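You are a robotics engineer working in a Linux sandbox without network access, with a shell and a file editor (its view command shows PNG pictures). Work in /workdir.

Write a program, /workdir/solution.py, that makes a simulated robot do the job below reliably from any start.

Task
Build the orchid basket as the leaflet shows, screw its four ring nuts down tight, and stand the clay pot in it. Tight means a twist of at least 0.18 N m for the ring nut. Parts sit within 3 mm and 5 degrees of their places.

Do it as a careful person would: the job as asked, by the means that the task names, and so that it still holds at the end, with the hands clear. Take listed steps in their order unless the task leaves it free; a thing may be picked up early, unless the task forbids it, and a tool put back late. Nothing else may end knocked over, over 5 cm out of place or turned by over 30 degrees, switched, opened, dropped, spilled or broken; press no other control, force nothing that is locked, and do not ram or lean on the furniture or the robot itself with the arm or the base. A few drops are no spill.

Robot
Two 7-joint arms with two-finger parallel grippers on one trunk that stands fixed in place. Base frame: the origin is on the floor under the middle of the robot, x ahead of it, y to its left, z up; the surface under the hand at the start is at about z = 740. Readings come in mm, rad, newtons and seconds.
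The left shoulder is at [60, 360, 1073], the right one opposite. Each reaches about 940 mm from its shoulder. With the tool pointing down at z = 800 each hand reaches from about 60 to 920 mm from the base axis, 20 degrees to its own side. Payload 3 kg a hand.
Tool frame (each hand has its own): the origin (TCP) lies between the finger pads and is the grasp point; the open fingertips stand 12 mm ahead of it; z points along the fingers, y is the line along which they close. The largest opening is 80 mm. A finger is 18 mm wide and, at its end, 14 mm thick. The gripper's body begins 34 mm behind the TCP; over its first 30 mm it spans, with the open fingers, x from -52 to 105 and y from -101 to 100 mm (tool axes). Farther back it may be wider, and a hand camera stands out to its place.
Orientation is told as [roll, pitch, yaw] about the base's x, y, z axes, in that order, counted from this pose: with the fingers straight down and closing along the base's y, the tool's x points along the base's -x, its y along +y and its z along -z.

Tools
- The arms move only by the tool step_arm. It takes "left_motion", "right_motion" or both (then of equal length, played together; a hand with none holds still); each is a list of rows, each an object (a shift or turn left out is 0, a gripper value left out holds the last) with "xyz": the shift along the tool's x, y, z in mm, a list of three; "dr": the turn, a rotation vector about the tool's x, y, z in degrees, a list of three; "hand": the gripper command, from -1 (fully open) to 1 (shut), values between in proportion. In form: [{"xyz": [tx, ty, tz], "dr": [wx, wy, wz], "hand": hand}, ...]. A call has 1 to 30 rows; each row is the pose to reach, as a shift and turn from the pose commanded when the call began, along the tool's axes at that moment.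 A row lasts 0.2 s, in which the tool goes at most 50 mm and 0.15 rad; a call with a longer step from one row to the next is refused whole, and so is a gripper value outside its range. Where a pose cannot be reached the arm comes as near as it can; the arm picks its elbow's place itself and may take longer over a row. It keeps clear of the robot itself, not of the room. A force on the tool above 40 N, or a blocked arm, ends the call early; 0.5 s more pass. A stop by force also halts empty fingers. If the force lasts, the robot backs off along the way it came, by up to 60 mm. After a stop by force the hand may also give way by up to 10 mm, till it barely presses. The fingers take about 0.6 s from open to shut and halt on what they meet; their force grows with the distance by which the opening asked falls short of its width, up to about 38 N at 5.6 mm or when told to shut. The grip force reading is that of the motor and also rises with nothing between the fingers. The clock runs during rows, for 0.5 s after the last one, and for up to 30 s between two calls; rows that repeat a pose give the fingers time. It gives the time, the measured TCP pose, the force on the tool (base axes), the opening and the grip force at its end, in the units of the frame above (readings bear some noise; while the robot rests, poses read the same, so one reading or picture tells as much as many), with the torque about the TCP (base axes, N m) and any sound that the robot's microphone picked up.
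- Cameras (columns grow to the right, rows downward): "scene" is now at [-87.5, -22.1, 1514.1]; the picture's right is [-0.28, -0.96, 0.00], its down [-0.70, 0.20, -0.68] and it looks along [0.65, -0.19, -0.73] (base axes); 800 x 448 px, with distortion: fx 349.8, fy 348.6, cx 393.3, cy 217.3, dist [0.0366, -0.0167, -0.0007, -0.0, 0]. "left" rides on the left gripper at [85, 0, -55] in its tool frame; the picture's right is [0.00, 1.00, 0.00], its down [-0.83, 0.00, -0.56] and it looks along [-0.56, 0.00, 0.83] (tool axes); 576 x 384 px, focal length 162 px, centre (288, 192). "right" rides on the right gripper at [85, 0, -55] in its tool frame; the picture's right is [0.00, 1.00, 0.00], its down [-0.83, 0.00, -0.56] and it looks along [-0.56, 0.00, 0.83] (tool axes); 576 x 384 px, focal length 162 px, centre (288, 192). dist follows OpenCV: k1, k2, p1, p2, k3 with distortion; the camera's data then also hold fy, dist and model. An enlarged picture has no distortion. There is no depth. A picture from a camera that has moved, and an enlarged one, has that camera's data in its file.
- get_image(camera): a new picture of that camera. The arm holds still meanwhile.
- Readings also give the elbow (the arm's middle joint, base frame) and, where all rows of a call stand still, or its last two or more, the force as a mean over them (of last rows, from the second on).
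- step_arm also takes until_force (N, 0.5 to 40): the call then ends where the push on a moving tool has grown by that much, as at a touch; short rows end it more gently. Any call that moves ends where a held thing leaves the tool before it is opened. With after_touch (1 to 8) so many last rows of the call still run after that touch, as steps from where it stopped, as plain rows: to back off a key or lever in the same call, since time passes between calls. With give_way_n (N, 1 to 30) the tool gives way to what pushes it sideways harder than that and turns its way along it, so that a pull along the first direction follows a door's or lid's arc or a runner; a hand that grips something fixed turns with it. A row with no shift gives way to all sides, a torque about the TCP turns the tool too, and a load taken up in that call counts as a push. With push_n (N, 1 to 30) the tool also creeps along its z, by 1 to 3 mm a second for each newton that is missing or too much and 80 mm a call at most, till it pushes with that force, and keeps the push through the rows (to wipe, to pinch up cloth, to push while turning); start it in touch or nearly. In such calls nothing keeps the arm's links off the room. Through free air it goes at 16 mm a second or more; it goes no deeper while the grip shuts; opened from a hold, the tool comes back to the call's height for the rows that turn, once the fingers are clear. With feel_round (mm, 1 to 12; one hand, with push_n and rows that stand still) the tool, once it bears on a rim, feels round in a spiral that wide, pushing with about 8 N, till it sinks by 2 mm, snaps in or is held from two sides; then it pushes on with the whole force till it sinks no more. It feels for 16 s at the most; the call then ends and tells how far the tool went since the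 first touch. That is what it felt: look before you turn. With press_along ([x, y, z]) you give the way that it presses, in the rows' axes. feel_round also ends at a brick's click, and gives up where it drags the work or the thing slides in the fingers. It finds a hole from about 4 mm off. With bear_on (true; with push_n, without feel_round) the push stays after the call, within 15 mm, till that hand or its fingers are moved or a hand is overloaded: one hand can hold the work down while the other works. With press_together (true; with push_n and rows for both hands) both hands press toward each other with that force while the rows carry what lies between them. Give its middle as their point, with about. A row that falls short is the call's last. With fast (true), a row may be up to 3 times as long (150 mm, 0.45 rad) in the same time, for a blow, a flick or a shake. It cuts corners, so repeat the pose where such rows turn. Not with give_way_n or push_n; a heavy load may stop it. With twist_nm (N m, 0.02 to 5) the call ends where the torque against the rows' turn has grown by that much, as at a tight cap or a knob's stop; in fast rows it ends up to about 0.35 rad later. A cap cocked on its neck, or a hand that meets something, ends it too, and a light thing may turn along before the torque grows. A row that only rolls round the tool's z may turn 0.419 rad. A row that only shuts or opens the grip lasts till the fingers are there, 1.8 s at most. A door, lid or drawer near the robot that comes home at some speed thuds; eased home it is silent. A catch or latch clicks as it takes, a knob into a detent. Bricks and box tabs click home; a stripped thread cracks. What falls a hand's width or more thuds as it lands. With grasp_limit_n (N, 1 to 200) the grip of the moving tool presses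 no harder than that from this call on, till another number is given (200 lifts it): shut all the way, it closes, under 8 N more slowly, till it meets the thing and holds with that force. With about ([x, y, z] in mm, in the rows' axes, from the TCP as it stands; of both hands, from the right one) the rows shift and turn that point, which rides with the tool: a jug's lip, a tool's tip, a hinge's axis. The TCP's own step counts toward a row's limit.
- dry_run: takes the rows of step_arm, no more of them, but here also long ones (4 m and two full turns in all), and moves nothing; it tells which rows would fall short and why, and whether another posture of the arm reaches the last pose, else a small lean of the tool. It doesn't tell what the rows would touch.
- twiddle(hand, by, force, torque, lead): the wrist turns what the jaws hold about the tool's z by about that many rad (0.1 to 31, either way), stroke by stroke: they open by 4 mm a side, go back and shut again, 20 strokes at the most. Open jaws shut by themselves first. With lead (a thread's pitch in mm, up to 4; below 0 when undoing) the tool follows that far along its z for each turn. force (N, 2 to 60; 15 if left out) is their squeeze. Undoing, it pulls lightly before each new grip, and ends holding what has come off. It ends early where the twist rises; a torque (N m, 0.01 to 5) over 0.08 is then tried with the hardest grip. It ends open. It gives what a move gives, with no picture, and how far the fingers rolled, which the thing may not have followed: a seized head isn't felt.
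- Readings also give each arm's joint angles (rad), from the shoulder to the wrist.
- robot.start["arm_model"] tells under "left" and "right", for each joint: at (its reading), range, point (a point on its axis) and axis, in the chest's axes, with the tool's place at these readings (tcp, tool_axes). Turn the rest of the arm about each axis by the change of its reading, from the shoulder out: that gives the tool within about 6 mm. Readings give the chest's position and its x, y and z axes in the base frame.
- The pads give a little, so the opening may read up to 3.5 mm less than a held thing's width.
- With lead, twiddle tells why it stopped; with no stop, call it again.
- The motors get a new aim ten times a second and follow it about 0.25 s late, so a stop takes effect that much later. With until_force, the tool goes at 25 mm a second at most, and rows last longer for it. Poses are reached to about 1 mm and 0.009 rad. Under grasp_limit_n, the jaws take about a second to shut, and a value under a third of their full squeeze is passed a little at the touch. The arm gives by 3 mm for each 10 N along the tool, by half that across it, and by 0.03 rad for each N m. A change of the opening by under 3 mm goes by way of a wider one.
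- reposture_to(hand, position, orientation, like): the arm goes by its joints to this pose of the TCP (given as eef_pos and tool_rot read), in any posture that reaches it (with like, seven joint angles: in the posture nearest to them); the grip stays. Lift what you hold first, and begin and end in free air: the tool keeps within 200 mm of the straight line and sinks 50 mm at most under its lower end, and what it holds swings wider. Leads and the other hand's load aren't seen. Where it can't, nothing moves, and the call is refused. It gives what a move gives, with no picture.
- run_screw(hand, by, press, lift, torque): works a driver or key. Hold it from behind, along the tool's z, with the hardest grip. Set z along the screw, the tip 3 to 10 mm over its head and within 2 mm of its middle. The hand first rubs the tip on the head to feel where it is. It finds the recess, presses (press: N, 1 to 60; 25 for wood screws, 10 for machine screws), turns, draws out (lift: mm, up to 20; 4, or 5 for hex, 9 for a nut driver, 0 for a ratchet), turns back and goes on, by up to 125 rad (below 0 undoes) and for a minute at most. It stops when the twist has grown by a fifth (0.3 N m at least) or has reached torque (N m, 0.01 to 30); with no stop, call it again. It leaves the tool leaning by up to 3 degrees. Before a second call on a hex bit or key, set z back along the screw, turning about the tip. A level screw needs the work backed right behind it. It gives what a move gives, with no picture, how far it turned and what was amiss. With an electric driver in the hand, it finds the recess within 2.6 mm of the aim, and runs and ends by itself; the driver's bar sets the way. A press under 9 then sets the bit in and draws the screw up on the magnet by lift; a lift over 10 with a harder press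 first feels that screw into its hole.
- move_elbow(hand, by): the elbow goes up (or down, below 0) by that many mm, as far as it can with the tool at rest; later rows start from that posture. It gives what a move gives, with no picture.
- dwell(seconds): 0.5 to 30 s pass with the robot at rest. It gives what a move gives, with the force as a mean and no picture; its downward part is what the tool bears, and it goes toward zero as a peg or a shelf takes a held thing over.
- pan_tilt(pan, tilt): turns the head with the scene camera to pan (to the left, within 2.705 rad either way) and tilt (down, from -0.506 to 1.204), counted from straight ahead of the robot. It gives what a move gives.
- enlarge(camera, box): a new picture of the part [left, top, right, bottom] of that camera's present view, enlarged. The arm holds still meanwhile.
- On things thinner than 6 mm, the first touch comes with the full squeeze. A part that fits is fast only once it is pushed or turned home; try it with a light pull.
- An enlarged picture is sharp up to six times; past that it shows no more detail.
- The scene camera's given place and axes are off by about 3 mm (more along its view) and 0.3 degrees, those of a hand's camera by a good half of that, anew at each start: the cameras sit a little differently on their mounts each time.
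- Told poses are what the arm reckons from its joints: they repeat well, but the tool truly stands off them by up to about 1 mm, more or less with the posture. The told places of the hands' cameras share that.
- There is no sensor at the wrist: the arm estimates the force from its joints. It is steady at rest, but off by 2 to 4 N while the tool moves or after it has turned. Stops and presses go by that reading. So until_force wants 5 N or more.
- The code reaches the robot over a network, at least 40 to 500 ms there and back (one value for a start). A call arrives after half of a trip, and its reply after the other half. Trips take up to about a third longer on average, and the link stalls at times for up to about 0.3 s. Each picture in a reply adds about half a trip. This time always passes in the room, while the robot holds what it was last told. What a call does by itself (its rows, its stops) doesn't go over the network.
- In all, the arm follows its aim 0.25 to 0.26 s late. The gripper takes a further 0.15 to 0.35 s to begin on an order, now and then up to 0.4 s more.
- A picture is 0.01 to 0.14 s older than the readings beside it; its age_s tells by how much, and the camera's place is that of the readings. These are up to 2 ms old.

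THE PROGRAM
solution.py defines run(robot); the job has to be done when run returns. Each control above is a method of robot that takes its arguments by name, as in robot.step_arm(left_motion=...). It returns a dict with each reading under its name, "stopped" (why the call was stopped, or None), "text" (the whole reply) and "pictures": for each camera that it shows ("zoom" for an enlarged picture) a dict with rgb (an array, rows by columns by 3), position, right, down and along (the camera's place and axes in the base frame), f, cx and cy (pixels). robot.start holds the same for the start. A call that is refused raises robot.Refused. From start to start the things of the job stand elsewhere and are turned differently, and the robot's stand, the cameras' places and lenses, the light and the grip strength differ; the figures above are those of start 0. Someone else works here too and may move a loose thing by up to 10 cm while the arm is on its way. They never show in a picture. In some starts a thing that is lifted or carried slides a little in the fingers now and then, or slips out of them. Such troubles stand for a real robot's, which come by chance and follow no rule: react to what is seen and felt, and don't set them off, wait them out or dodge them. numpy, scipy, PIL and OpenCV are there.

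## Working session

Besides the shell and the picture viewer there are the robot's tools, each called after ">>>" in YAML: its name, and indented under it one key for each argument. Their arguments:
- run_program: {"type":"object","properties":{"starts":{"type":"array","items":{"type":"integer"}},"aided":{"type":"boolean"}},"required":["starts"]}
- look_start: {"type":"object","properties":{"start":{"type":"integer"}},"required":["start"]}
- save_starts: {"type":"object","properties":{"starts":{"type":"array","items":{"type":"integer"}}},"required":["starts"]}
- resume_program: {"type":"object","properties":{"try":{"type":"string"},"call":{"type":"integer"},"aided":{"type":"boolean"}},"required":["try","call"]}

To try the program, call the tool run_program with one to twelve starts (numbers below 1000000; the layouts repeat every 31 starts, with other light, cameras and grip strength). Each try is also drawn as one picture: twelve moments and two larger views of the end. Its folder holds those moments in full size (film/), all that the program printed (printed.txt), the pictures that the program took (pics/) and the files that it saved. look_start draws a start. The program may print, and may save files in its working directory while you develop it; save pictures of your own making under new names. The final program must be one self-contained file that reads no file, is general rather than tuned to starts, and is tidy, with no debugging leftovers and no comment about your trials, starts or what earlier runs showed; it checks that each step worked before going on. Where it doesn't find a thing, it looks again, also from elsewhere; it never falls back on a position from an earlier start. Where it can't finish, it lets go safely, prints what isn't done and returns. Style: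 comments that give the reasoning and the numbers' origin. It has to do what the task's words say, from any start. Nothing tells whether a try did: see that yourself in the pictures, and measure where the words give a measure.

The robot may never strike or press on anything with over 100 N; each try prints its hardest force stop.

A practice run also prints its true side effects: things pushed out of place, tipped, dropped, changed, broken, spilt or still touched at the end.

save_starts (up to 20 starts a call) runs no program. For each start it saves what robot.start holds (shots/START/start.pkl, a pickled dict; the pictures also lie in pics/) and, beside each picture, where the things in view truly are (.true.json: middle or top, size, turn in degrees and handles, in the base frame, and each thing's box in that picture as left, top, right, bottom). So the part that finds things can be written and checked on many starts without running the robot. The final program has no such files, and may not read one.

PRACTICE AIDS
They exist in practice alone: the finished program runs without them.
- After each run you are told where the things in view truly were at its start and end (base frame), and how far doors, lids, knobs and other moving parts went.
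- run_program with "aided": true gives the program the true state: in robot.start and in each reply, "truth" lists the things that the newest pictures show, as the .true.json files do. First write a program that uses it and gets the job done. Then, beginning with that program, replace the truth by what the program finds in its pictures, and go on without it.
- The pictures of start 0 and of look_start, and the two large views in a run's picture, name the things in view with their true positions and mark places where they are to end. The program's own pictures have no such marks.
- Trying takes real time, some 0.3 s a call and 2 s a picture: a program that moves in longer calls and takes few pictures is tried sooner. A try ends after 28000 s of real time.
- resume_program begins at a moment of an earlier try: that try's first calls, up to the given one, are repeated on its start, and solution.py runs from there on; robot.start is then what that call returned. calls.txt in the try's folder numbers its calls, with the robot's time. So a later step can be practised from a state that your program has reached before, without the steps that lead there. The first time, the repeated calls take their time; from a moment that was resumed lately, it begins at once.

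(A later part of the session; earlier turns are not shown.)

```bash
cd /workdir; ls dev dev/src; cat dev/src/00_head.py dev/src/10_fit.py
```

```text
dev:
b2.py
base.py
e1.py
e2.py
e3.py
e4.py
e5.py
e6.py
e7.py
e8.py
e9.py
hv.py
kin.py
lay.py
lib.py
mont.py
o1.py
show.sh
src
t1.py
t2.py
t3.py
t4.py
t5.py
t6.py
t7.py
t8.py
top.py

dev/src:
00_head.py
10_fit.py
15_boxes.py
20_survey.py
30_arm.py
"""Build the orchid basket: ten slats on four rods, four ring nuts, the clay pot.

The hand cameras survey the table, and every part is found by fitting the edges of
its known shape to a picture.  The basket floor is first carried to a place that
both arms reach.  Each part is then looked at again just before it is picked up,
and measured in the hand, in one picture with the rods, just before it is put on.

Lengths are in mm and angles in rad.  A pose is a 4 x 4 matrix.
"""
import itertools
import math

import cv2
import numpy as np
from scipy import ndimage
from scipy.spatial.transform import Rotation

# ---------------------------------------------------------------- the kit's sizes
TABLE = 740.0               # height of the work surface, from the task
SLAT = np.array([80.0, 9.0, 8.0])   # half sizes of a slat, and of a floor runner
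PITCH = 66.0                # rods and slat holes lie this far from the middle
FLOOR_TOP = 24.0            # runner (16) and boards (8)
ROD_TOP = 105.0             # rod tips over the table
STACK_TOP = 96.0            # runner and five layers of 16: where the nuts seat
NUT_HEIGHT, RING_AT = 42.0, 25.5    # a nut, and its ring's middle over its base
POT_HEIGHT, POT_RADIUS = 90.0, 50.0
# The leaflet's order, bottom to top.  Dark slats lie along the floor boards.
LAYERS = ('dark', 'pale', 'dark', 'pale', 'dark')
RODS = PITCH * np.array([[1, 1, 0], [1, -1, 0], [-1, -1, 0], [-1, 1, 0]])
UP = np.array([0.0, 0.0, 1.0])


class Trouble(Exception):
    """A step did not work; the caller looks again and has another go."""


# ---------------------------------------------------------------- poses
def pose(xyz=(0, 0, 0), turn=(0, 0, 0)):
    """The pose of a shift and a rotation vector."""
    matrix = np.eye(4)
    matrix[:3, :3] = Rotation.from_rotvec(turn).as_matrix()
    matrix[:3, 3] = xyz
    return matrix


def flat(x, y, z, yaw):
    """The pose of something that stands upright."""
    return pose((x, y, z), (0, 0, yaw))


def apply(matrix, points):
    return np.asarray(points, float) @ matrix[:3, :3].T + matrix[:3, 3]


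def inverse(matrix):
    return np.linalg.inv(matrix)


def yaw_of(matrix):
    return math.atan2(matrix[1, 0], matrix[0, 0])


def turn_of(matrix):
    return Rotation.from_matrix(matrix[:3, :3]).as_rotvec()


def wrap(angle, period=2 * math.pi):
    return (angle + period / 2) % period - period / 2


def gap(a, b):
    """The level distance between two poses."""
    return math.hypot(*(a[:2, 3] - b[:2, 3]))


# ---------------------------------------------------------------- shapes
def corners(middle, half):
    return np.array(list(itertools.product((-1, 1), repeat=3))) * half + middle


def circle(radius, middle, count=24):
    angle = np.linspace(0, 2 * math.pi, count + 1)
    return radius * np.stack([np.cos(angle), np.sin(angle), 0 * angle], 1) + middle


def lathe(profile, middle=(0, 0, 0), count=24):
    """Points of a round body, from its (radius, height) pairs."""
    return np.vstack([circle(r, z * UP + middle, count) for r, z in profile])


class Shape:
    """What a camera sees of a thing, in the thing's own frame.

    bodies: corner points of convex bodies, each with a flag that says whether
    it is yellower than what lies behind it; their outlines are edges.
    lines: creases and holes.  rings: (middle line, tube radius).
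    boxes: (middle, half sizes) of what hides the edges behind it.
    """

    def __init__(self):
        self.bodies, self.lines, self.rings, self.boxes = [], [], [], []

    def add_box(self, middle, half, warm=False):
        points = corners(middle, half)
        self.bodies.append((points, warm))
        self.lines.append(points[[1, 3, 7, 5, 1]])
        self.boxes.append((middle, half))
        return self

    def points(self):
        return np.vstack([body for body, _ in self.bodies] + self.lines
                         + [line for line, _ in self.rings])


def slat_shape(warm=True):
    """A slat about its middle; its holes are chamfered to 9 mm."""
    shape = Shape().add_box((0, 0, 0), SLAT, warm)
    shape.lines += [circle(4.5, (x, 0, SLAT[2])) for x in (-PITCH, PITCH)]
    return shape


def nut_shape():
    """A ring nut over the middle of its base, with the ring in its xz plane."""
    shape = Shape()
    base = [(9.8, 0), (9.8, 7.5), (7, 12)]
    shape.bodies.append((lathe(base, count=32), True))
    shape.lines += [circle(radius, height * UP) for radius, height in base[1:]]
    ring = circle(12.5, (0, 0, 0), 40)[:, [0, 2, 1]] + RING_AT * UP
    shape.rings.append((ring, 3.0))
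    shape.boxes += [((0, 0, 4), (6.5, 6.5, 4))] + [(at, (2.3, 2.6, 2.3)) for at in ring[1::2]]
    return shape


def pot_shape():
    """The pot over the middle of its foot: a cone with a collar, 5 mm thick."""
    shape = Shape()
    collar = [(POT_RADIUS - 1, 71), (POT_RADIUS, POT_HEIGHT)]
    shape.bodies += [(lathe([(34, 0), (44.5, 71)], count=48), True),
                     (lathe(collar, count=48), True)]
    shape.lines += [circle(r, POT_HEIGHT * UP, 48) for r in (POT_RADIUS, POT_RADIUS - 5)]
    shape.boxes += [((0, 0, 81), half) for half in ((44, 20, 8), (34, 34, 8), (20, 44, 8))]
    shape.boxes += [((0, 0, 36), (23, 23, 36))]
    return shape


def slat_place(layer, side):
    """Where a slat belongs, in the basket's frame (x along the runners)."""
    height = 16 * layer + 24
    if layer % 2:
        return flat(0, side * PITCH, height, 0)
    return flat(side * PITCH, 0, height, math.pi / 2)


def basket_shape(slats=(), wood=True):
    """The floor with the given (layer, side) slats; without wood, its rods only."""
    shape = Shape()
    for y in (-PITCH, PITCH):
        shape.add_box((0, y, SLAT[2]), SLAT)
    for x in (-39, -13, 13, 39):
        shape.add_box((x, 0, FLOOR_TOP - 4), (9, 75, 4))
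    for layer, side in slats:
        shape.add_box(slat_place(layer, side)[:3, 3], SLAT[[0, 1, 2] if layer % 2 else [1, 0, 2]])
    if not wood:
        shape.bodies, shape.lines = [], []
    for rod in RODS:
        shape.bodies.append((lathe([(3, 15), (3, ROD_TOP - 1), (2, ROD_TOP)], rod, 16), True))
    return shape


def hand_boxes(opening):
    """The fingers and the gripper's body in the tool frame, as (middle, half sizes)."""
    boxes = [((0, 0, -72.5), (21, 103, 39.5))]
    for side in (-1, 1):
        boxes += [((0, side * (opening / 2 + 7.25), 2), (9.5, 7.25, 10)),
                  ((0, side * (opening / 2 + 10.5), -14), (10.5, 10.5, 6)),
                  ((0, side * (opening / 2 + 13.5), -27), (11.5, 13.5, 7))]
    return boxes


# ---------------------------------------------------------------- pictures
class View:
    """A picture with its camera, and what is known to stand in its way."""

    def __init__(self, picture, screens=()):
        self.eye = np.array(picture['position'], float)
        self.axes = np.array([picture[name] for name in ('right', 'down', 'along')], float)
        self.focal = picture['f']
        self.centre = np.array([picture['cx'], picture['cy']]) - 0.5
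        self.screens = list(screens)        # (pose, boxes)
        self.rgb = picture['rgb']
        # In logarithms, shade moves the brightness only and a colour cast is an offset.
        red, green, blue = cv2.split(np.log(
            cv2.GaussianBlur(self.rgb.astype(np.float32), (0, 0), 0.7) + 12))
        self.tones = np.dstack([(red + green + blue) / 3, (red + green) / 2 - blue, red - green])
        self.size = np.array(self.rgb.shape[1::-1])

    def project(self, points):
        local = (points - self.eye) @ self.axes.T
        return self.centre + self.focal * local[..., :2] / np.maximum(local[..., 2:], 1)

    def point(self, pixel, height):
        """Where the sight line through a pixel crosses a height."""
        ray = np.append((np.asarray(pixel) - self.centre) / self.focal, 1) @ self.axes
        return self.eye + ray * (height - self.eye[2]) / ray[2]

    def shows(self, points, screens=()):
        """Which points lie in the picture with no known box in front of them."""
        pixels = self.project(points)
        seen = ((pixels > 3) & (pixels < self.size - 4)).all(-1)
        for frame, boxes in list(screens) + self.screens:
            back = inverse(frame)
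            middle, half = (np.array(column, float) for column in zip(*boxes))
            start = apply(back, points)[:, None] - middle
            way = apply(back, self.eye) - middle - start + 1e-9
            reach = (half - 0.3) / np.abs(way)     # shrunk: a box's own edges stay seen
            enter, leave = (-start / way - reach).max(2), (-start / way + reach).min(2)
            seen &= ~((enter < leave) & (leave > 0) & (enter < 1)).any(1)
        return seen


def sample(image, pixels, border=cv2.BORDER_REPLICATE):
    return cv2.remap(image, pixels.astype(np.float32), None, cv2.INTER_LINEAR, borderMode=border)


def edge_points(view, shape, frame):
    """Points on the shape's visible edges, their normals in the picture, their flags."""
    curves = [(apply(frame, line), False) for line in shape.lines]
    for body, warm in shape.bodies:
        body = apply(frame, body)
        hull = cv2.convexHull(view.project(body).astype(np.float32), returnPoints=False)[:, 0]
        curves.append((body[np.append(hull, hull[0])], warm))
    for line, radius in shape.rings:
        line = apply(frame, line)
        out = np.cross(np.gradient(line, axis=0), line - view.eye)
        out *= radius / np.linalg.norm(out, axis=1, keepdims=True)
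        curves += [(line + out, True), ((line - out)[::-1], True)]
    lengths = [np.hypot(*np.diff(view.project(curve), axis=0).T) for curve, _ in curves]
    # Some 400 points are plenty; closer than 2 px they tell nothing new.
    spacing = np.clip(sum(min(length.sum(), 1000) for length in lengths) / 400, 2, 8)
    points, normals, flags = [], [], []
    for (curve, warm), length in zip(curves, lengths):
        run = np.append(0, np.cumsum(length))
        at = np.linspace(0, run[-1], 2 * int(min(run[-1] / spacing, 300) + 4) + 1)[1::2]
        part = np.clip(np.searchsorted(run, at) - 1, 0, len(length) - 1)
        share = (at - run[part]) / (length[part] + 1e-9)
        points.append(curve[part] + share[:, None] * (curve[part + 1] - curve[part]))
        along = np.diff(view.project(curve), axis=0)[part] / (length[part, None] + 1e-9)
        normals.append(along[:, ::-1] * (1, -1))
        flags.append(np.full(len(at), warm))
    points, normals, flags = np.vstack(points), np.vstack(normals), np.concatenate(flags)
    seen = view.shows(points, [(frame, shape.boxes)])
    return points[seen], normals[seen], flags[seen]


class Edges:
    """The picture's edges near a shape's own, searched along the normals."""

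    def __init__(self, view, shape, frame, span):
        points, normals, warm = edge_points(view, shape, frame)
        self.count = len(points)
        if self.count < 12:
            return
        # Pixels along the normal for each mm and rad about the shape's own axes.
        depth = (points - view.eye) @ view.axes[2]
        slant = ((view.project(points) - view.centre) * normals).sum(1) / view.focal
        pull = np.column_stack([normals, -slant]) @ view.axes * (view.focal / depth)[:, None]
        pull = pull @ frame[:3, :3]
        self.rates = np.hstack([pull, np.cross(apply(inverse(frame), points), pull)])
        self.spread = np.linalg.norm(self.rates * span, axis=1)
        self.reach = int(min(self.spread.max() * 1.3, 90)) + 5
        self.steps = np.arange(-self.reach, self.reach + 0.25, 0.5)
        pixels = view.project(points)[:, None] + normals[:, None] * self.steps[:, None]
        along = normals[:, None, ::-1] * (1.2, -1.2)
        tones = sum(sample(view.tones, pixels + k * along) for k in (-1, 0, 1)) / 3
        change = np.zeros_like(tones)
        change[:, 2:-2] = tones[:, 4:] - tones[:, :-4]
        # Colour counts more than brightness, which shadows and highlights change too.
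        size = np.linalg.norm(change * (1, 1.5, 2), axis=2)
        # Grain makes about 0.02 over these 2 px, a real edge 0.1 and more.
        strength = size ** 2 / (size ** 2 + 0.07 ** 2)
        yellower = np.clip(0.55 - change[..., 1] / 0.1, 0.25, 1)
        strength = np.where(warm[:, None], strength * yellower, strength)
        strength *= size >= ndimage.maximum_filter1d(size, 5, axis=1)
        best = np.argsort(-strength, axis=1)[:, :min(12, 2 + self.reach // 2)]
        self.at, self.strength = self.steps[best], np.take_along_axis(strength, best, 1)

    def match(self, moves, width):
        """For each move and edge point: how well an edge agrees, and where it lies."""
        agree = self.strength[:, None] * np.exp(
            -0.5 * ((self.steps[:, None] - self.at[:, None]) / width) ** 2)
        rows = np.arange(self.count)
        cell = np.clip(np.rint((moves @ self.rates.T + self.reach) * 2).astype(int),
                       0, len(self.steps) - 1)
        return agree.max(2)[rows, cell], self.at[rows, agree.argmax(2)[rows, cell]]

    def settle(self, moves, span, widths):
        """Least squares toward the edges that agree, in ever narrower windows."""
        prior = np.diag(1 / np.maximum(span, 1e-6) ** 2)
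        for width in widths:
            weight, at = self.match(moves, width)
            weighted = weight[:, :, None] * self.rates
            moves = np.linalg.solve(self.rates.T @ weighted + 4 * prior,
                                    (weighted * at[:, :, None]).sum(1)[..., None])[..., 0]
        return moves


def fit(view, shape, frame, span):
    """The pose near frame at which the shape's edges meet the picture's, and the
    share of them that do.  span: how far to search along and about its own axes."""
    span = np.array(span, float)
    edges = Edges(view, shape, frame, span)
    if edges.count < 12:
        return frame, 0.0
    moves = np.random.default_rng(0).uniform(-1, 1, (2500, 6)) * span
    width = max(1.5, 0.12 * np.median(edges.spread))
    moves = moves[np.argsort(-edges.match(moves, width)[0].mean(1))[:30]]
    moves = edges.settle(moves, span, np.geomspace(1.3 * width, 1.3, 5))
    move = moves[edges.match(moves, 1.3)[0].mean(1).argmax()]
    frame = frame @ pose(move[:3], move[3:])
    # Outlines change as the shape moves, so they are drawn anew for the last step.
    edges = Edges(view, shape, frame, span / 20)
    if edges.count < 12:
        return frame, 0.0
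    moves = edges.settle(np.zeros((1, 6)), span, (2, 1.5, 1, 1))
    return frame @ pose(moves[0, :3], moves[0, 3:]), float(edges.match(moves, 1.3)[0].mean())


def agreement(view, shape, frame):
    """The share of a shape's edges that the picture shows at this very pose."""
    edges = Edges(view, shape, frame, np.zeros(6))
    return float(edges.match(np.zeros((1, 6)), 1.5)[0].mean()) if edges.count >= 12 else 0.0
```

```bash
cd /workdir; cat dev/src/15_boxes.py dev/src/20_survey.py
```

```text
# ---------------------------------------------------------------- clearances
FAR = 60.0      # gaps wider than this are not worked out


def box_arrays(solids):
    """Middles, axes and half sizes of a list of (pose, half sizes)."""
    frames = np.array([frame for frame, _ in solids])
    return frames[:, :3, 3], frames[:, :3, :3], np.array([half for _, half in solids], float)


def separations(solids, others):
    """The gap between each box and each other one (below 0 they overlap): the
    widest one along their faces' normals and the cross products of their edges."""
    gaps = np.full((len(solids), len(others)), FAR)
    if not gaps.size:
        return gaps
    (middle, axes, half), (middle2, axes2, half2) = box_arrays(solids), box_arrays(others)
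    reach, reach2 = ((np.abs(r) * h[:, None]).sum(2) for r, h in ((axes, half), (axes2, half2)))
    a, b = np.nonzero((np.abs(middle[:, None] - middle2) - reach[:, None] - reach2).max(2) < FAR)
    turn = axes[a].transpose(0, 2, 1) @ axes2[b]
    shift = ((middle2[b] - middle[a])[:, None] @ axes[a])[:, 0]
    size, half, half2 = np.abs(turn), half[a], half2[b]
    first = np.abs(shift) - half - (size * half2[:, None]).sum(2)
    second = np.abs((turn * shift[..., None]).sum(1)) - half2 - (size * half[..., None]).sum(1)
    i, j = [1, 2, 0], [2, 0, 1]
    cross = np.abs(shift[:, j, None] * turn[:, i] - shift[:, i, None] * turn[:, j]) \
        - half[:, i, None] * size[:, j] - half[:, j, None] * size[:, i] \
        - half2[:, None, i] * size[..., j] - half2[:, None, j] * size[..., i]
    length = np.sqrt(np.maximum(1 - turn ** 2, 0))
    cross = np.where(length > 0.05, cross / np.maximum(length, 0.05), -1e3).reshape(-1, 9)
    gaps[a, b] = np.minimum(np.hstack([first, second, cross]).max(1), FAR)
    return gaps


def clearance(solids, others):
    return separations(solids, others).min(initial=FAR)


def placed(frame, solids):
    return [(frame @ local, half) for local, half in solids]


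def grown(solids, margin):
    return [(frame, np.add(half, margin)) for frame, half in solids]


# ---------------------------------------------------------------- finding things
SHAPES = {'dark': slat_shape(), 'pale': slat_shape(), 'nut': nut_shape(), 'pot': pot_shape()}
# A true fit explains 0.6 to 0.9 of a shape's edges, a chance one 0.4 at most.
GOOD_FIT = 0.5
LEAN = 0.4                  # a leaflet leans back on its flap by 0.42 to 0.5


class Part:
    """A loose part: its kind, its pose, and how well it was seen."""

    def __init__(self, kind, frame, quality=1.0):
        self.kind, self.frame, self.quality = kind, frame, quality

    def is_slat(self):
        return self.kind in LAYERS

    def solids(self):
        """Boxes round it, as (pose, half sizes)."""
        if self.is_slat():
            return [(self.frame, SLAT)]
        if self.kind == 'nut':
            return [(self.frame @ pose((0, 0, 6)), (9, 9, 6)),
                    (self.frame @ pose((0, 0, RING_AT)), (16, 3, 16))]
        return [(self.frame @ flat(0, 0, POT_HEIGHT / 2, k * math.pi / 4), (POT_RADIUS, 17, 45))
                for k in range(4)]


class Plan:
    """A picture redrawn as seen from straight above, for things at one height."""
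    CELL = 2.0

    def __init__(self, view, height):
        self.view, self.height = view, height
        rim = np.array([view.point(np.array(corner) * view.size, height)
                        for corner in itertools.product((0, 1), repeat=2)])
        low = np.maximum(rim.min(0)[:2], view.eye[:2] - 520)
        high = np.minimum(rim.max(0)[:2], view.eye[:2] + 520)
        self.x, self.y = (np.arange(a, b, self.CELL) for a, b in zip(low, high))
        self.points = np.stack(np.meshgrid(self.x, self.y, [height], indexing='ij'), -1)[:, :, 0]
        self.pixels = view.project(self.points)
        self.valid = ((self.pixels > 1) & (self.pixels < view.size - 2)).all(-1)

    def draw(self, image):
        return sample(image, self.pixels, cv2.BORDER_CONSTANT)

    def matches(self, mask, template, least, most):
        """The best (score, x, y, yaw) of a template of (x, y, half x, half y, weight)
        rectangles, each of which counts with the mean of the mask under it."""
        reach = max(math.hypot(abs(x) + dx, abs(y) + dy) for x, y, dx, dy, _ in template)
        axis = np.arange(-int(reach / self.CELL), int(reach / self.CELL) + 1) * self.CELL
        u, v = np.meshgrid(axis, axis, indexing='ij')
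        mask = self.draw(mask)
        yaws = np.arange(36) * math.pi / 36
        scores = []
        for yaw in yaws:
            a, b = u * math.cos(yaw) + v * math.sin(yaw), v * math.cos(yaw) - u * math.sin(yaw)
            kernel = np.zeros(u.shape, np.float32)
            for x, y, dx, dy, weight in template:
                inside = (abs(a - x) <= dx) & (abs(b - y) <= dy)
                kernel += inside * np.float32(weight / inside.sum())
            scores.append(cv2.filter2D(mask, -1, kernel, borderType=cv2.BORDER_CONSTANT))
        best, turn = np.max(scores, 0), np.argmax(scores, 0)
        peaks = np.argwhere((best > least) & (best >= cv2.dilate(best, np.ones((15, 15)))))
        return sorted(((best[i, j], self.x[i], self.y[j], yaws[turn[i, j]]) for i, j in peaks),
                      reverse=True)[:most]


class Sighting:
    """The search for the kit's parts in one picture of the table."""

    def __init__(self, view):
        self.view = view
        # The grey table fills most of any picture, so its tones are the medians.
        self.table = np.median(view.tones[::4, ::4].reshape(-1, 3), 0)
        self.light, self.yellow, self.red = cv2.split(view.tones - self.table)
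        # Wood is 0.15 to 0.45 yellower than the table; where the light burns pale
        # wood white, it still is a narrow bright strip.
        strips = cv2.morphologyEx(self.light, cv2.MORPH_TOPHAT, np.ones((31, 31)))
        strips *= view.rgb[..., 1] > 215
        self.wood = np.clip(np.maximum(self.yellow / 0.2, strips / 0.15), 0, 1)
        # Brass is 0.3 to 0.7 more yellow than red, wood 0.27 at most.
        self.brass = np.clip((self.yellow - self.red - 0.26) / 0.1, 0, 1)

    def leave_out(self, solids):
        """Search no more where these boxes stand."""
        free = 1 - outline(self.view, solids, 3)
        self.wood, self.brass = self.wood * free, self.brass * free

    def slat_kind(self, frame):
        """Dark wood is as red as it is yellow; pale wood is yellower, or brighter."""
        points = apply(frame, [(x, y, SLAT[2]) for x in range(-55, 56, 5) for y in (-4, 4)])
        points = points[self.view.shows(points)]
        if not len(points):
            return None
        tones = sample(self.view.tones, self.view.project(points)[None])[0] - self.table
        light, yellow, red = np.median(tones, 0)
        return 'dark' if red > 0.6 * yellow and red > 0.1 + 0.1 * light else 'pale'

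    def slats(self):
        template = [(0, 0, 76, 7, 1), (0, 20, 76, 3, -0.3), (0, -20, 76, 3, -0.3),
                    (91, 0, 5, 7, -0.2), (-91, 0, 5, 7, -0.2)]
        found = []
        for _, x, y, yaw in Plan(self.view, TABLE + 10).matches(self.wood, template, 0.45, 20):
            frame, quality = fit(self.view, SHAPES['pale'], flat(x, y, TABLE + SLAT[2], yaw),
                                 (14, 6, 0, 0, 0, 0.07))
            kind = self.slat_kind(frame)
            seen = self.view.shows(apply(frame, np.linspace(-1, 1, 20)[:, None] * (80, 0, 0))).mean()
            if quality > GOOD_FIT and seen > 0.7 and self.holes_up(frame):
                found.append(Part(kind, frame, quality * (0.5 + 0.5 * seen)))
        return found

    def holes_up(self, frame):
        """Whether a slat shows a hole on top at each end that is in view: a hole is
        darker than the wood beside it by 1 or so, the wood's grain by 0.15."""
        depths = []
        for x in (-PITCH, PITCH):
            hole = apply(frame, [(x + dx, dy, SLAT[2]) for dx in (-2, 0, 2) for dy in (-2, 0, 2)])
            wood = apply(frame, [(x + dx, dy, SLAT[2]) for dx in (-9, 9) for dy in (-3, 0, 3)])
            if self.view.shows(wood).all():
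                hole, wood = (sample(self.light, self.view.project(points)[None])
                              for points in (hole, wood))
                depths.append(np.abs(hole - np.median(wood)).max())
        return bool(depths) and min(depths) > 0.25

    def spots(self, mask, height, size, least):
        """Places at a height where a mask is densest over about this size."""
        plan = Plan(self.view, height)
        dense = cv2.GaussianBlur(plan.draw(mask), (0, 0), size / 3 / plan.CELL)
        window = np.ones((int(size / plan.CELL) | 1,) * 2)
        peaks = np.argwhere((dense > least) & (dense >= cv2.dilate(dense, window)))
        return [plan.points[i, j, :2] for i, j in sorted(peaks, key=lambda p: -dense[p[0], p[1]])]

    def nut_at(self, x, y, reach):
        fits = [fit(self.view, SHAPES['nut'], flat(x, y, TABLE, k * math.pi / 5),
                    (reach, reach, 0, 0, 0, 0.32)) for k in range(5)]
        return Part('nut', *max(fits, key=lambda result: result[1]))

    def nuts(self):
        found = [self.nut_at(x, y, 8) for x, y in self.spots(self.brass, TABLE + 20, 24, 0.1)[:8]]
        return [nut for nut in found if nut.quality > GOOD_FIT]

    def pots(self):
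        clay = np.clip((self.red - 0.36) / 0.08, 0, 1)      # clay 0.55, dark wood 0.35 at most
        found = [Part('pot', *fit(self.view, SHAPES['pot'], flat(x, y, TABLE, 0), (22, 22, 0, 0, 0, 0)))
                 for x, y in self.spots(clay, TABLE + 65, 80, 0.5)[:2]]
        return [pot for pot in found if pot.quality > GOOD_FIT]

    def parts(self):
        return self.slats() + self.nuts() + self.pots()

    def basket(self, slats):
        """The pose of the basket with these slats on it, and the quality of the fit."""
        template = [(0, 0, 48, 75, 0.5), (0, 66, 80, 8, 0.25), (0, -66, 80, 8, 0.25),
                    (0, 98, 80, 6, -0.25), (0, -98, 80, 6, -0.25)]
        if slats:
            template += [(98, 0, 6, 80, -0.25), (-98, 0, 6, 80, -0.25)]
        else:
            template += [(68, 0, 12, 45, -0.25), (-68, 0, 12, 45, -0.25)]
        plan = Plan(self.view, TABLE + 20 + 4 * len(slats))
        shape, fits = basket_shape(slats), [(np.eye(4), 0.0)]
        for _, x, y, yaw in plan.matches(self.wood, template, 0.3, 3):
            # With slats on it, its outline no longer tells its four sides apart.
            for k in range(4 if slats else 1):
                fits.append(fit(self.view, shape, flat(x, y, TABLE, yaw + k * math.pi / 2),
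                                (16, 16, 0, 0, 0, 0.12)))
        return max(fits, key=lambda result: result[1])


def basket_solid(frame, height=ROD_TOP):
    return frame @ pose((0, 0, height / 2)), (80, 80, height / 2)


def floor_solids(frame):
    """The bare floor and its rods."""
    return [basket_solid(frame, FLOOR_TOP)] + \
        [(frame @ pose(rod + UP * ROD_TOP / 2), (3, 3, ROD_TOP / 2)) for rod in RODS]


def outline(view, solids, margin):
    """A mask of the pixels that these boxes cover."""
    mask = np.zeros(view.size[::-1], np.float32)
    for frame, half in solids:
        points = apply(frame, corners((0, 0, 0), np.add(half, margin)))
        if ((points - view.eye) @ view.axes[2]).min() > 10:
            hull = cv2.convexHull(np.rint(view.project(points)).astype(np.int32))
            cv2.fillConvexPoly(mask, hull, 1)
    return mask


def step_along(image, axis, near, far):
    """The mean over cells near to far ahead, less that over those behind."""
    kernel = np.zeros(2 * far + 1)
    kernel[far + near:], kernel[:far - near + 1] = 1, -1
    return ndimage.correlate1d(image, kernel / (far - near + 1), axis=axis, mode='nearest')


def find_leaflets(sight, plan, hidden, behind_pot, nearest):
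    """A leaflet's foot is a long sharp step from the table to brighter, grey paper."""
    light = plan.draw(sight.light)
    grey = plan.valid & ~hidden & (np.abs(plan.draw(sight.yellow)) < 0.2)
    ink = (plan.draw(sight.yellow) > 0.2) & ~ndimage.binary_dilation(hidden, iterations=2)
    rise = step_along(light, 0, 1, 2)
    foot = cv2.erode(grey.astype(np.uint8), np.ones((7, 1))) & (plan.x > nearest)[:, None]
    foot &= (rise > 0.1) & (rise > 0.4 * step_along(light, 0, 8, 12)) & (step_along(light, 0, 3, 14) > 0.08)
    foot = cv2.morphologyEx(foot, cv2.MORPH_OPEN, np.ones((1, 9)))
    labels, count = ndimage.label(cv2.dilate(foot, np.ones((3, 21))))   # rods break the line
    solids = []
    for label in range(1, count + 1):
        x, y = plan.points[(labels == label) & (foot > 0)][:, :2].T
        if np.ptp(y) < 50:
            continue
        slope, offset = np.polyfit(y, x, 1)
        ends = [y.min(), y.max()]
        # Unlike a shadow's edge, it has drawings behind it, over a tenth of the paper.
        back = plan.x[:, None] - offset - slope * plan.y
        paper = (back > 8) & (back < 64) & (plan.y > ends[0]) & (plan.y < ends[1]) & plan.valid
        column, row = plan.view.project(np.array([x.mean(), y.mean(), TABLE])).astype(int)
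        if abs(slope) > 0.25 or (paper & ink).sum() < 0.05 * paper.sum() \
                or outline(plan.view, solids, 0)[row, column]:
            continue
        for end, way in enumerate((-1, 1)):     # an end behind the pot may lie further on
            for _ in range(8):
                ends[end] += 5 * way * behind_pot[np.abs(plan.x - offset - slope * ends[end]).argmin(),
                                                  np.abs(plan.y - ends[end] - 8 * way).argmin()]
        middle = np.mean(ends)
        base = flat(offset + slope * middle, middle, TABLE, -math.atan(slope))
        solids.append((base @ pose(turn=(0, LEAN, 0)) @ pose((50, 0, 150)),
                       (50, np.ptp(ends) / 2 + 3, 150)))
    return solids


def find_border(sight, plan, hidden, axis, limit):
    """The place, below limit on this axis, of the strongest long step in tone, where a
    wall or the floor begins, and its size.  Shadows are neither long nor coloured."""
    tones = np.where((plan.valid & ~hidden)[..., None], plan.draw(sight.view.tones), np.nan)
    step = np.abs(step_along(tones[..., 1], axis, 2, 6)) + 0.1 * np.abs(step_along(tones[..., 0], axis, 1, 2))
    step = np.moveaxis(step, axis, 0)
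    places = (plan.x, plan.y)[axis]
    rows = np.flatnonzero((np.isfinite(step).sum(1) > 50) & (places < limit))
    if not len(rows):
        return 0.0, 0.0
    sizes = np.nanmedian(step[rows], 1)
    return sizes.max(), places[rows[sizes.argmax()]]


def find_strangers(sight, plan, hidden):
    """Boxes round all that is coloured and not ours.  From above, a thing seems to
    stretch away from the camera by as much as it is tall, which bounds its height."""
    odd = np.maximum(np.abs(plan.draw(sight.yellow)), np.abs(plan.draw(sight.red))) > 0.22
    odd = cv2.morphologyEx((odd & plan.valid & ~hidden).astype(np.uint8), cv2.MORPH_OPEN, np.ones((3, 3)))
    labels, count = ndimage.label(odd)
    eye, solids = sight.view.eye, []
    for label in range(1, count + 1):
        points = plan.points[labels == label][:, :2]
        if len(points) < 25:
            continue
        away = np.hypot(*(points - eye[:2]).T)
        middle, size, angle = cv2.minAreaRect(points.astype(np.float32))
        # Little that lies on a table is much taller than it is wide.
        height = min((eye[2] - TABLE) * (1 - away.min() / away.max()), 1.5 * min(size), 140)
        solids.append((flat(*middle, TABLE + height / 2, math.radians(angle)),
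                       (size[0] / 2, size[1] / 2, height / 2)))
    return solids


class Scene:
    """All that is known of the table."""

    def __init__(self):
        self.parts = []         # loose parts
        self.basket = None      # the floor's pose
        self.slats = []         # (layer, side) of the slats that are on
        self.nuts = []          # numbers of the rods that have their nut
        self.leaflets, self.strangers = [], []      # boxes that must not be touched
        self.wall = None        # y of the wall on the right
        self.front = None       # x from which on the table is known to bear

    def add(self, parts):
        """Take in parts; of two sightings in one place the better one stays."""
        kept = []
        for part in sorted(self.parts + parts, key=lambda part: -part.quality):
            inside = self.basket is not None and \
                np.abs(apply(inverse(self.basket), part.frame[:3, 3])[:2]).max() < 78
            spare = sum(other.kind == part.kind for other in kept) >= self.to_place(part.kind)
            if not (inside or spare or any(same_place(part, other) for other in kept)):
                kept.append(part)
        self.parts = kept

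    def basket_solids(self):
        if self.basket is None:
            return []
        solids = floor_solids(self.basket)
        solids += [(self.basket @ slat_place(*place), SLAT) for place in self.slats]
        return solids + [(self.basket @ pose(RODS[rod] + UP * (STACK_TOP + 21)), (15, 15, 21))
                         for rod in self.nuts]

    def to_place(self, kind):
        """How many parts of a kind are not on the basket yet."""
        if kind in LAYERS:
            return 2 * LAYERS.count(kind) - sum(LAYERS[layer] == kind for layer, _ in self.slats)
        return len(RODS) - len(self.nuts) if kind == 'nut' else 1

    def loose(self, kind):
        return [part for part in self.parts if part.kind == kind]

    def survey(self, views):
        """Find the basket and the parts anew, and the first time their surroundings."""
        sights = [Sighting(view) for view in views]
        frame, quality = max((sight.basket(self.slats) for sight in sights), key=lambda r: r[1])
        if quality > GOOD_FIT:
            self.basket = frame
        for sight in sights:
            sight.leave_out(self.basket_solids() + self.leaflets + self.strangers)
        self.parts = []
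        self.add([part for sight in sights for part in sight.parts()])
        if self.wall is None and self.basket is not None:
            self.survey_room(sights)

    def survey_room(self, sights):
        ours = [solid for part in self.parts for solid in part.solids()]
        ours += floor_solids(self.basket)
        plans = [(sight, Plan(sight.view, TABLE)) for sight in sights]
        walls, fronts = [], []
        for sight, plan in plans:
            hidden = plan.draw(outline(sight.view, ours, 2)) > 0
            pot = outline(sight.view, [box for pot in self.loose('pot') for box in pot.solids()], 0)
            self.leaflets += find_leaflets(sight, plan, hidden, plan.draw(pot) > 0,
                                           self.basket[0, 3] + 60)
            walls.append(find_border(sight, plan, hidden, 1, -450))
            fronts.append(find_border(sight, plan, hidden, 0, 400))
        # A wall is about 0.1 yellower than the table, the floor more; grain makes 0.02.
        size, self.wall = max(walls)
        if size < 0.04:
            self.wall = min(plan.y[0] for _, plan in plans)
        size, self.front = max(fronts)
        if size < 0.06:
            self.front = min(plan.x[0] for _, plan in plans)
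        for sight, plan in plans:
            hidden = plan.draw(outline(sight.view, ours + self.leaflets, 8)) > 0
            hidden |= (plan.x < self.front + 6)[:, None] | (plan.y < self.wall + 12)
            self.strangers += find_strangers(sight, plan, hidden)


def same_place(part, other):
    """Whether two sightings overlap, so that they cannot both be true."""
    return clearance(part.solids(), other.solids()) < -4
```

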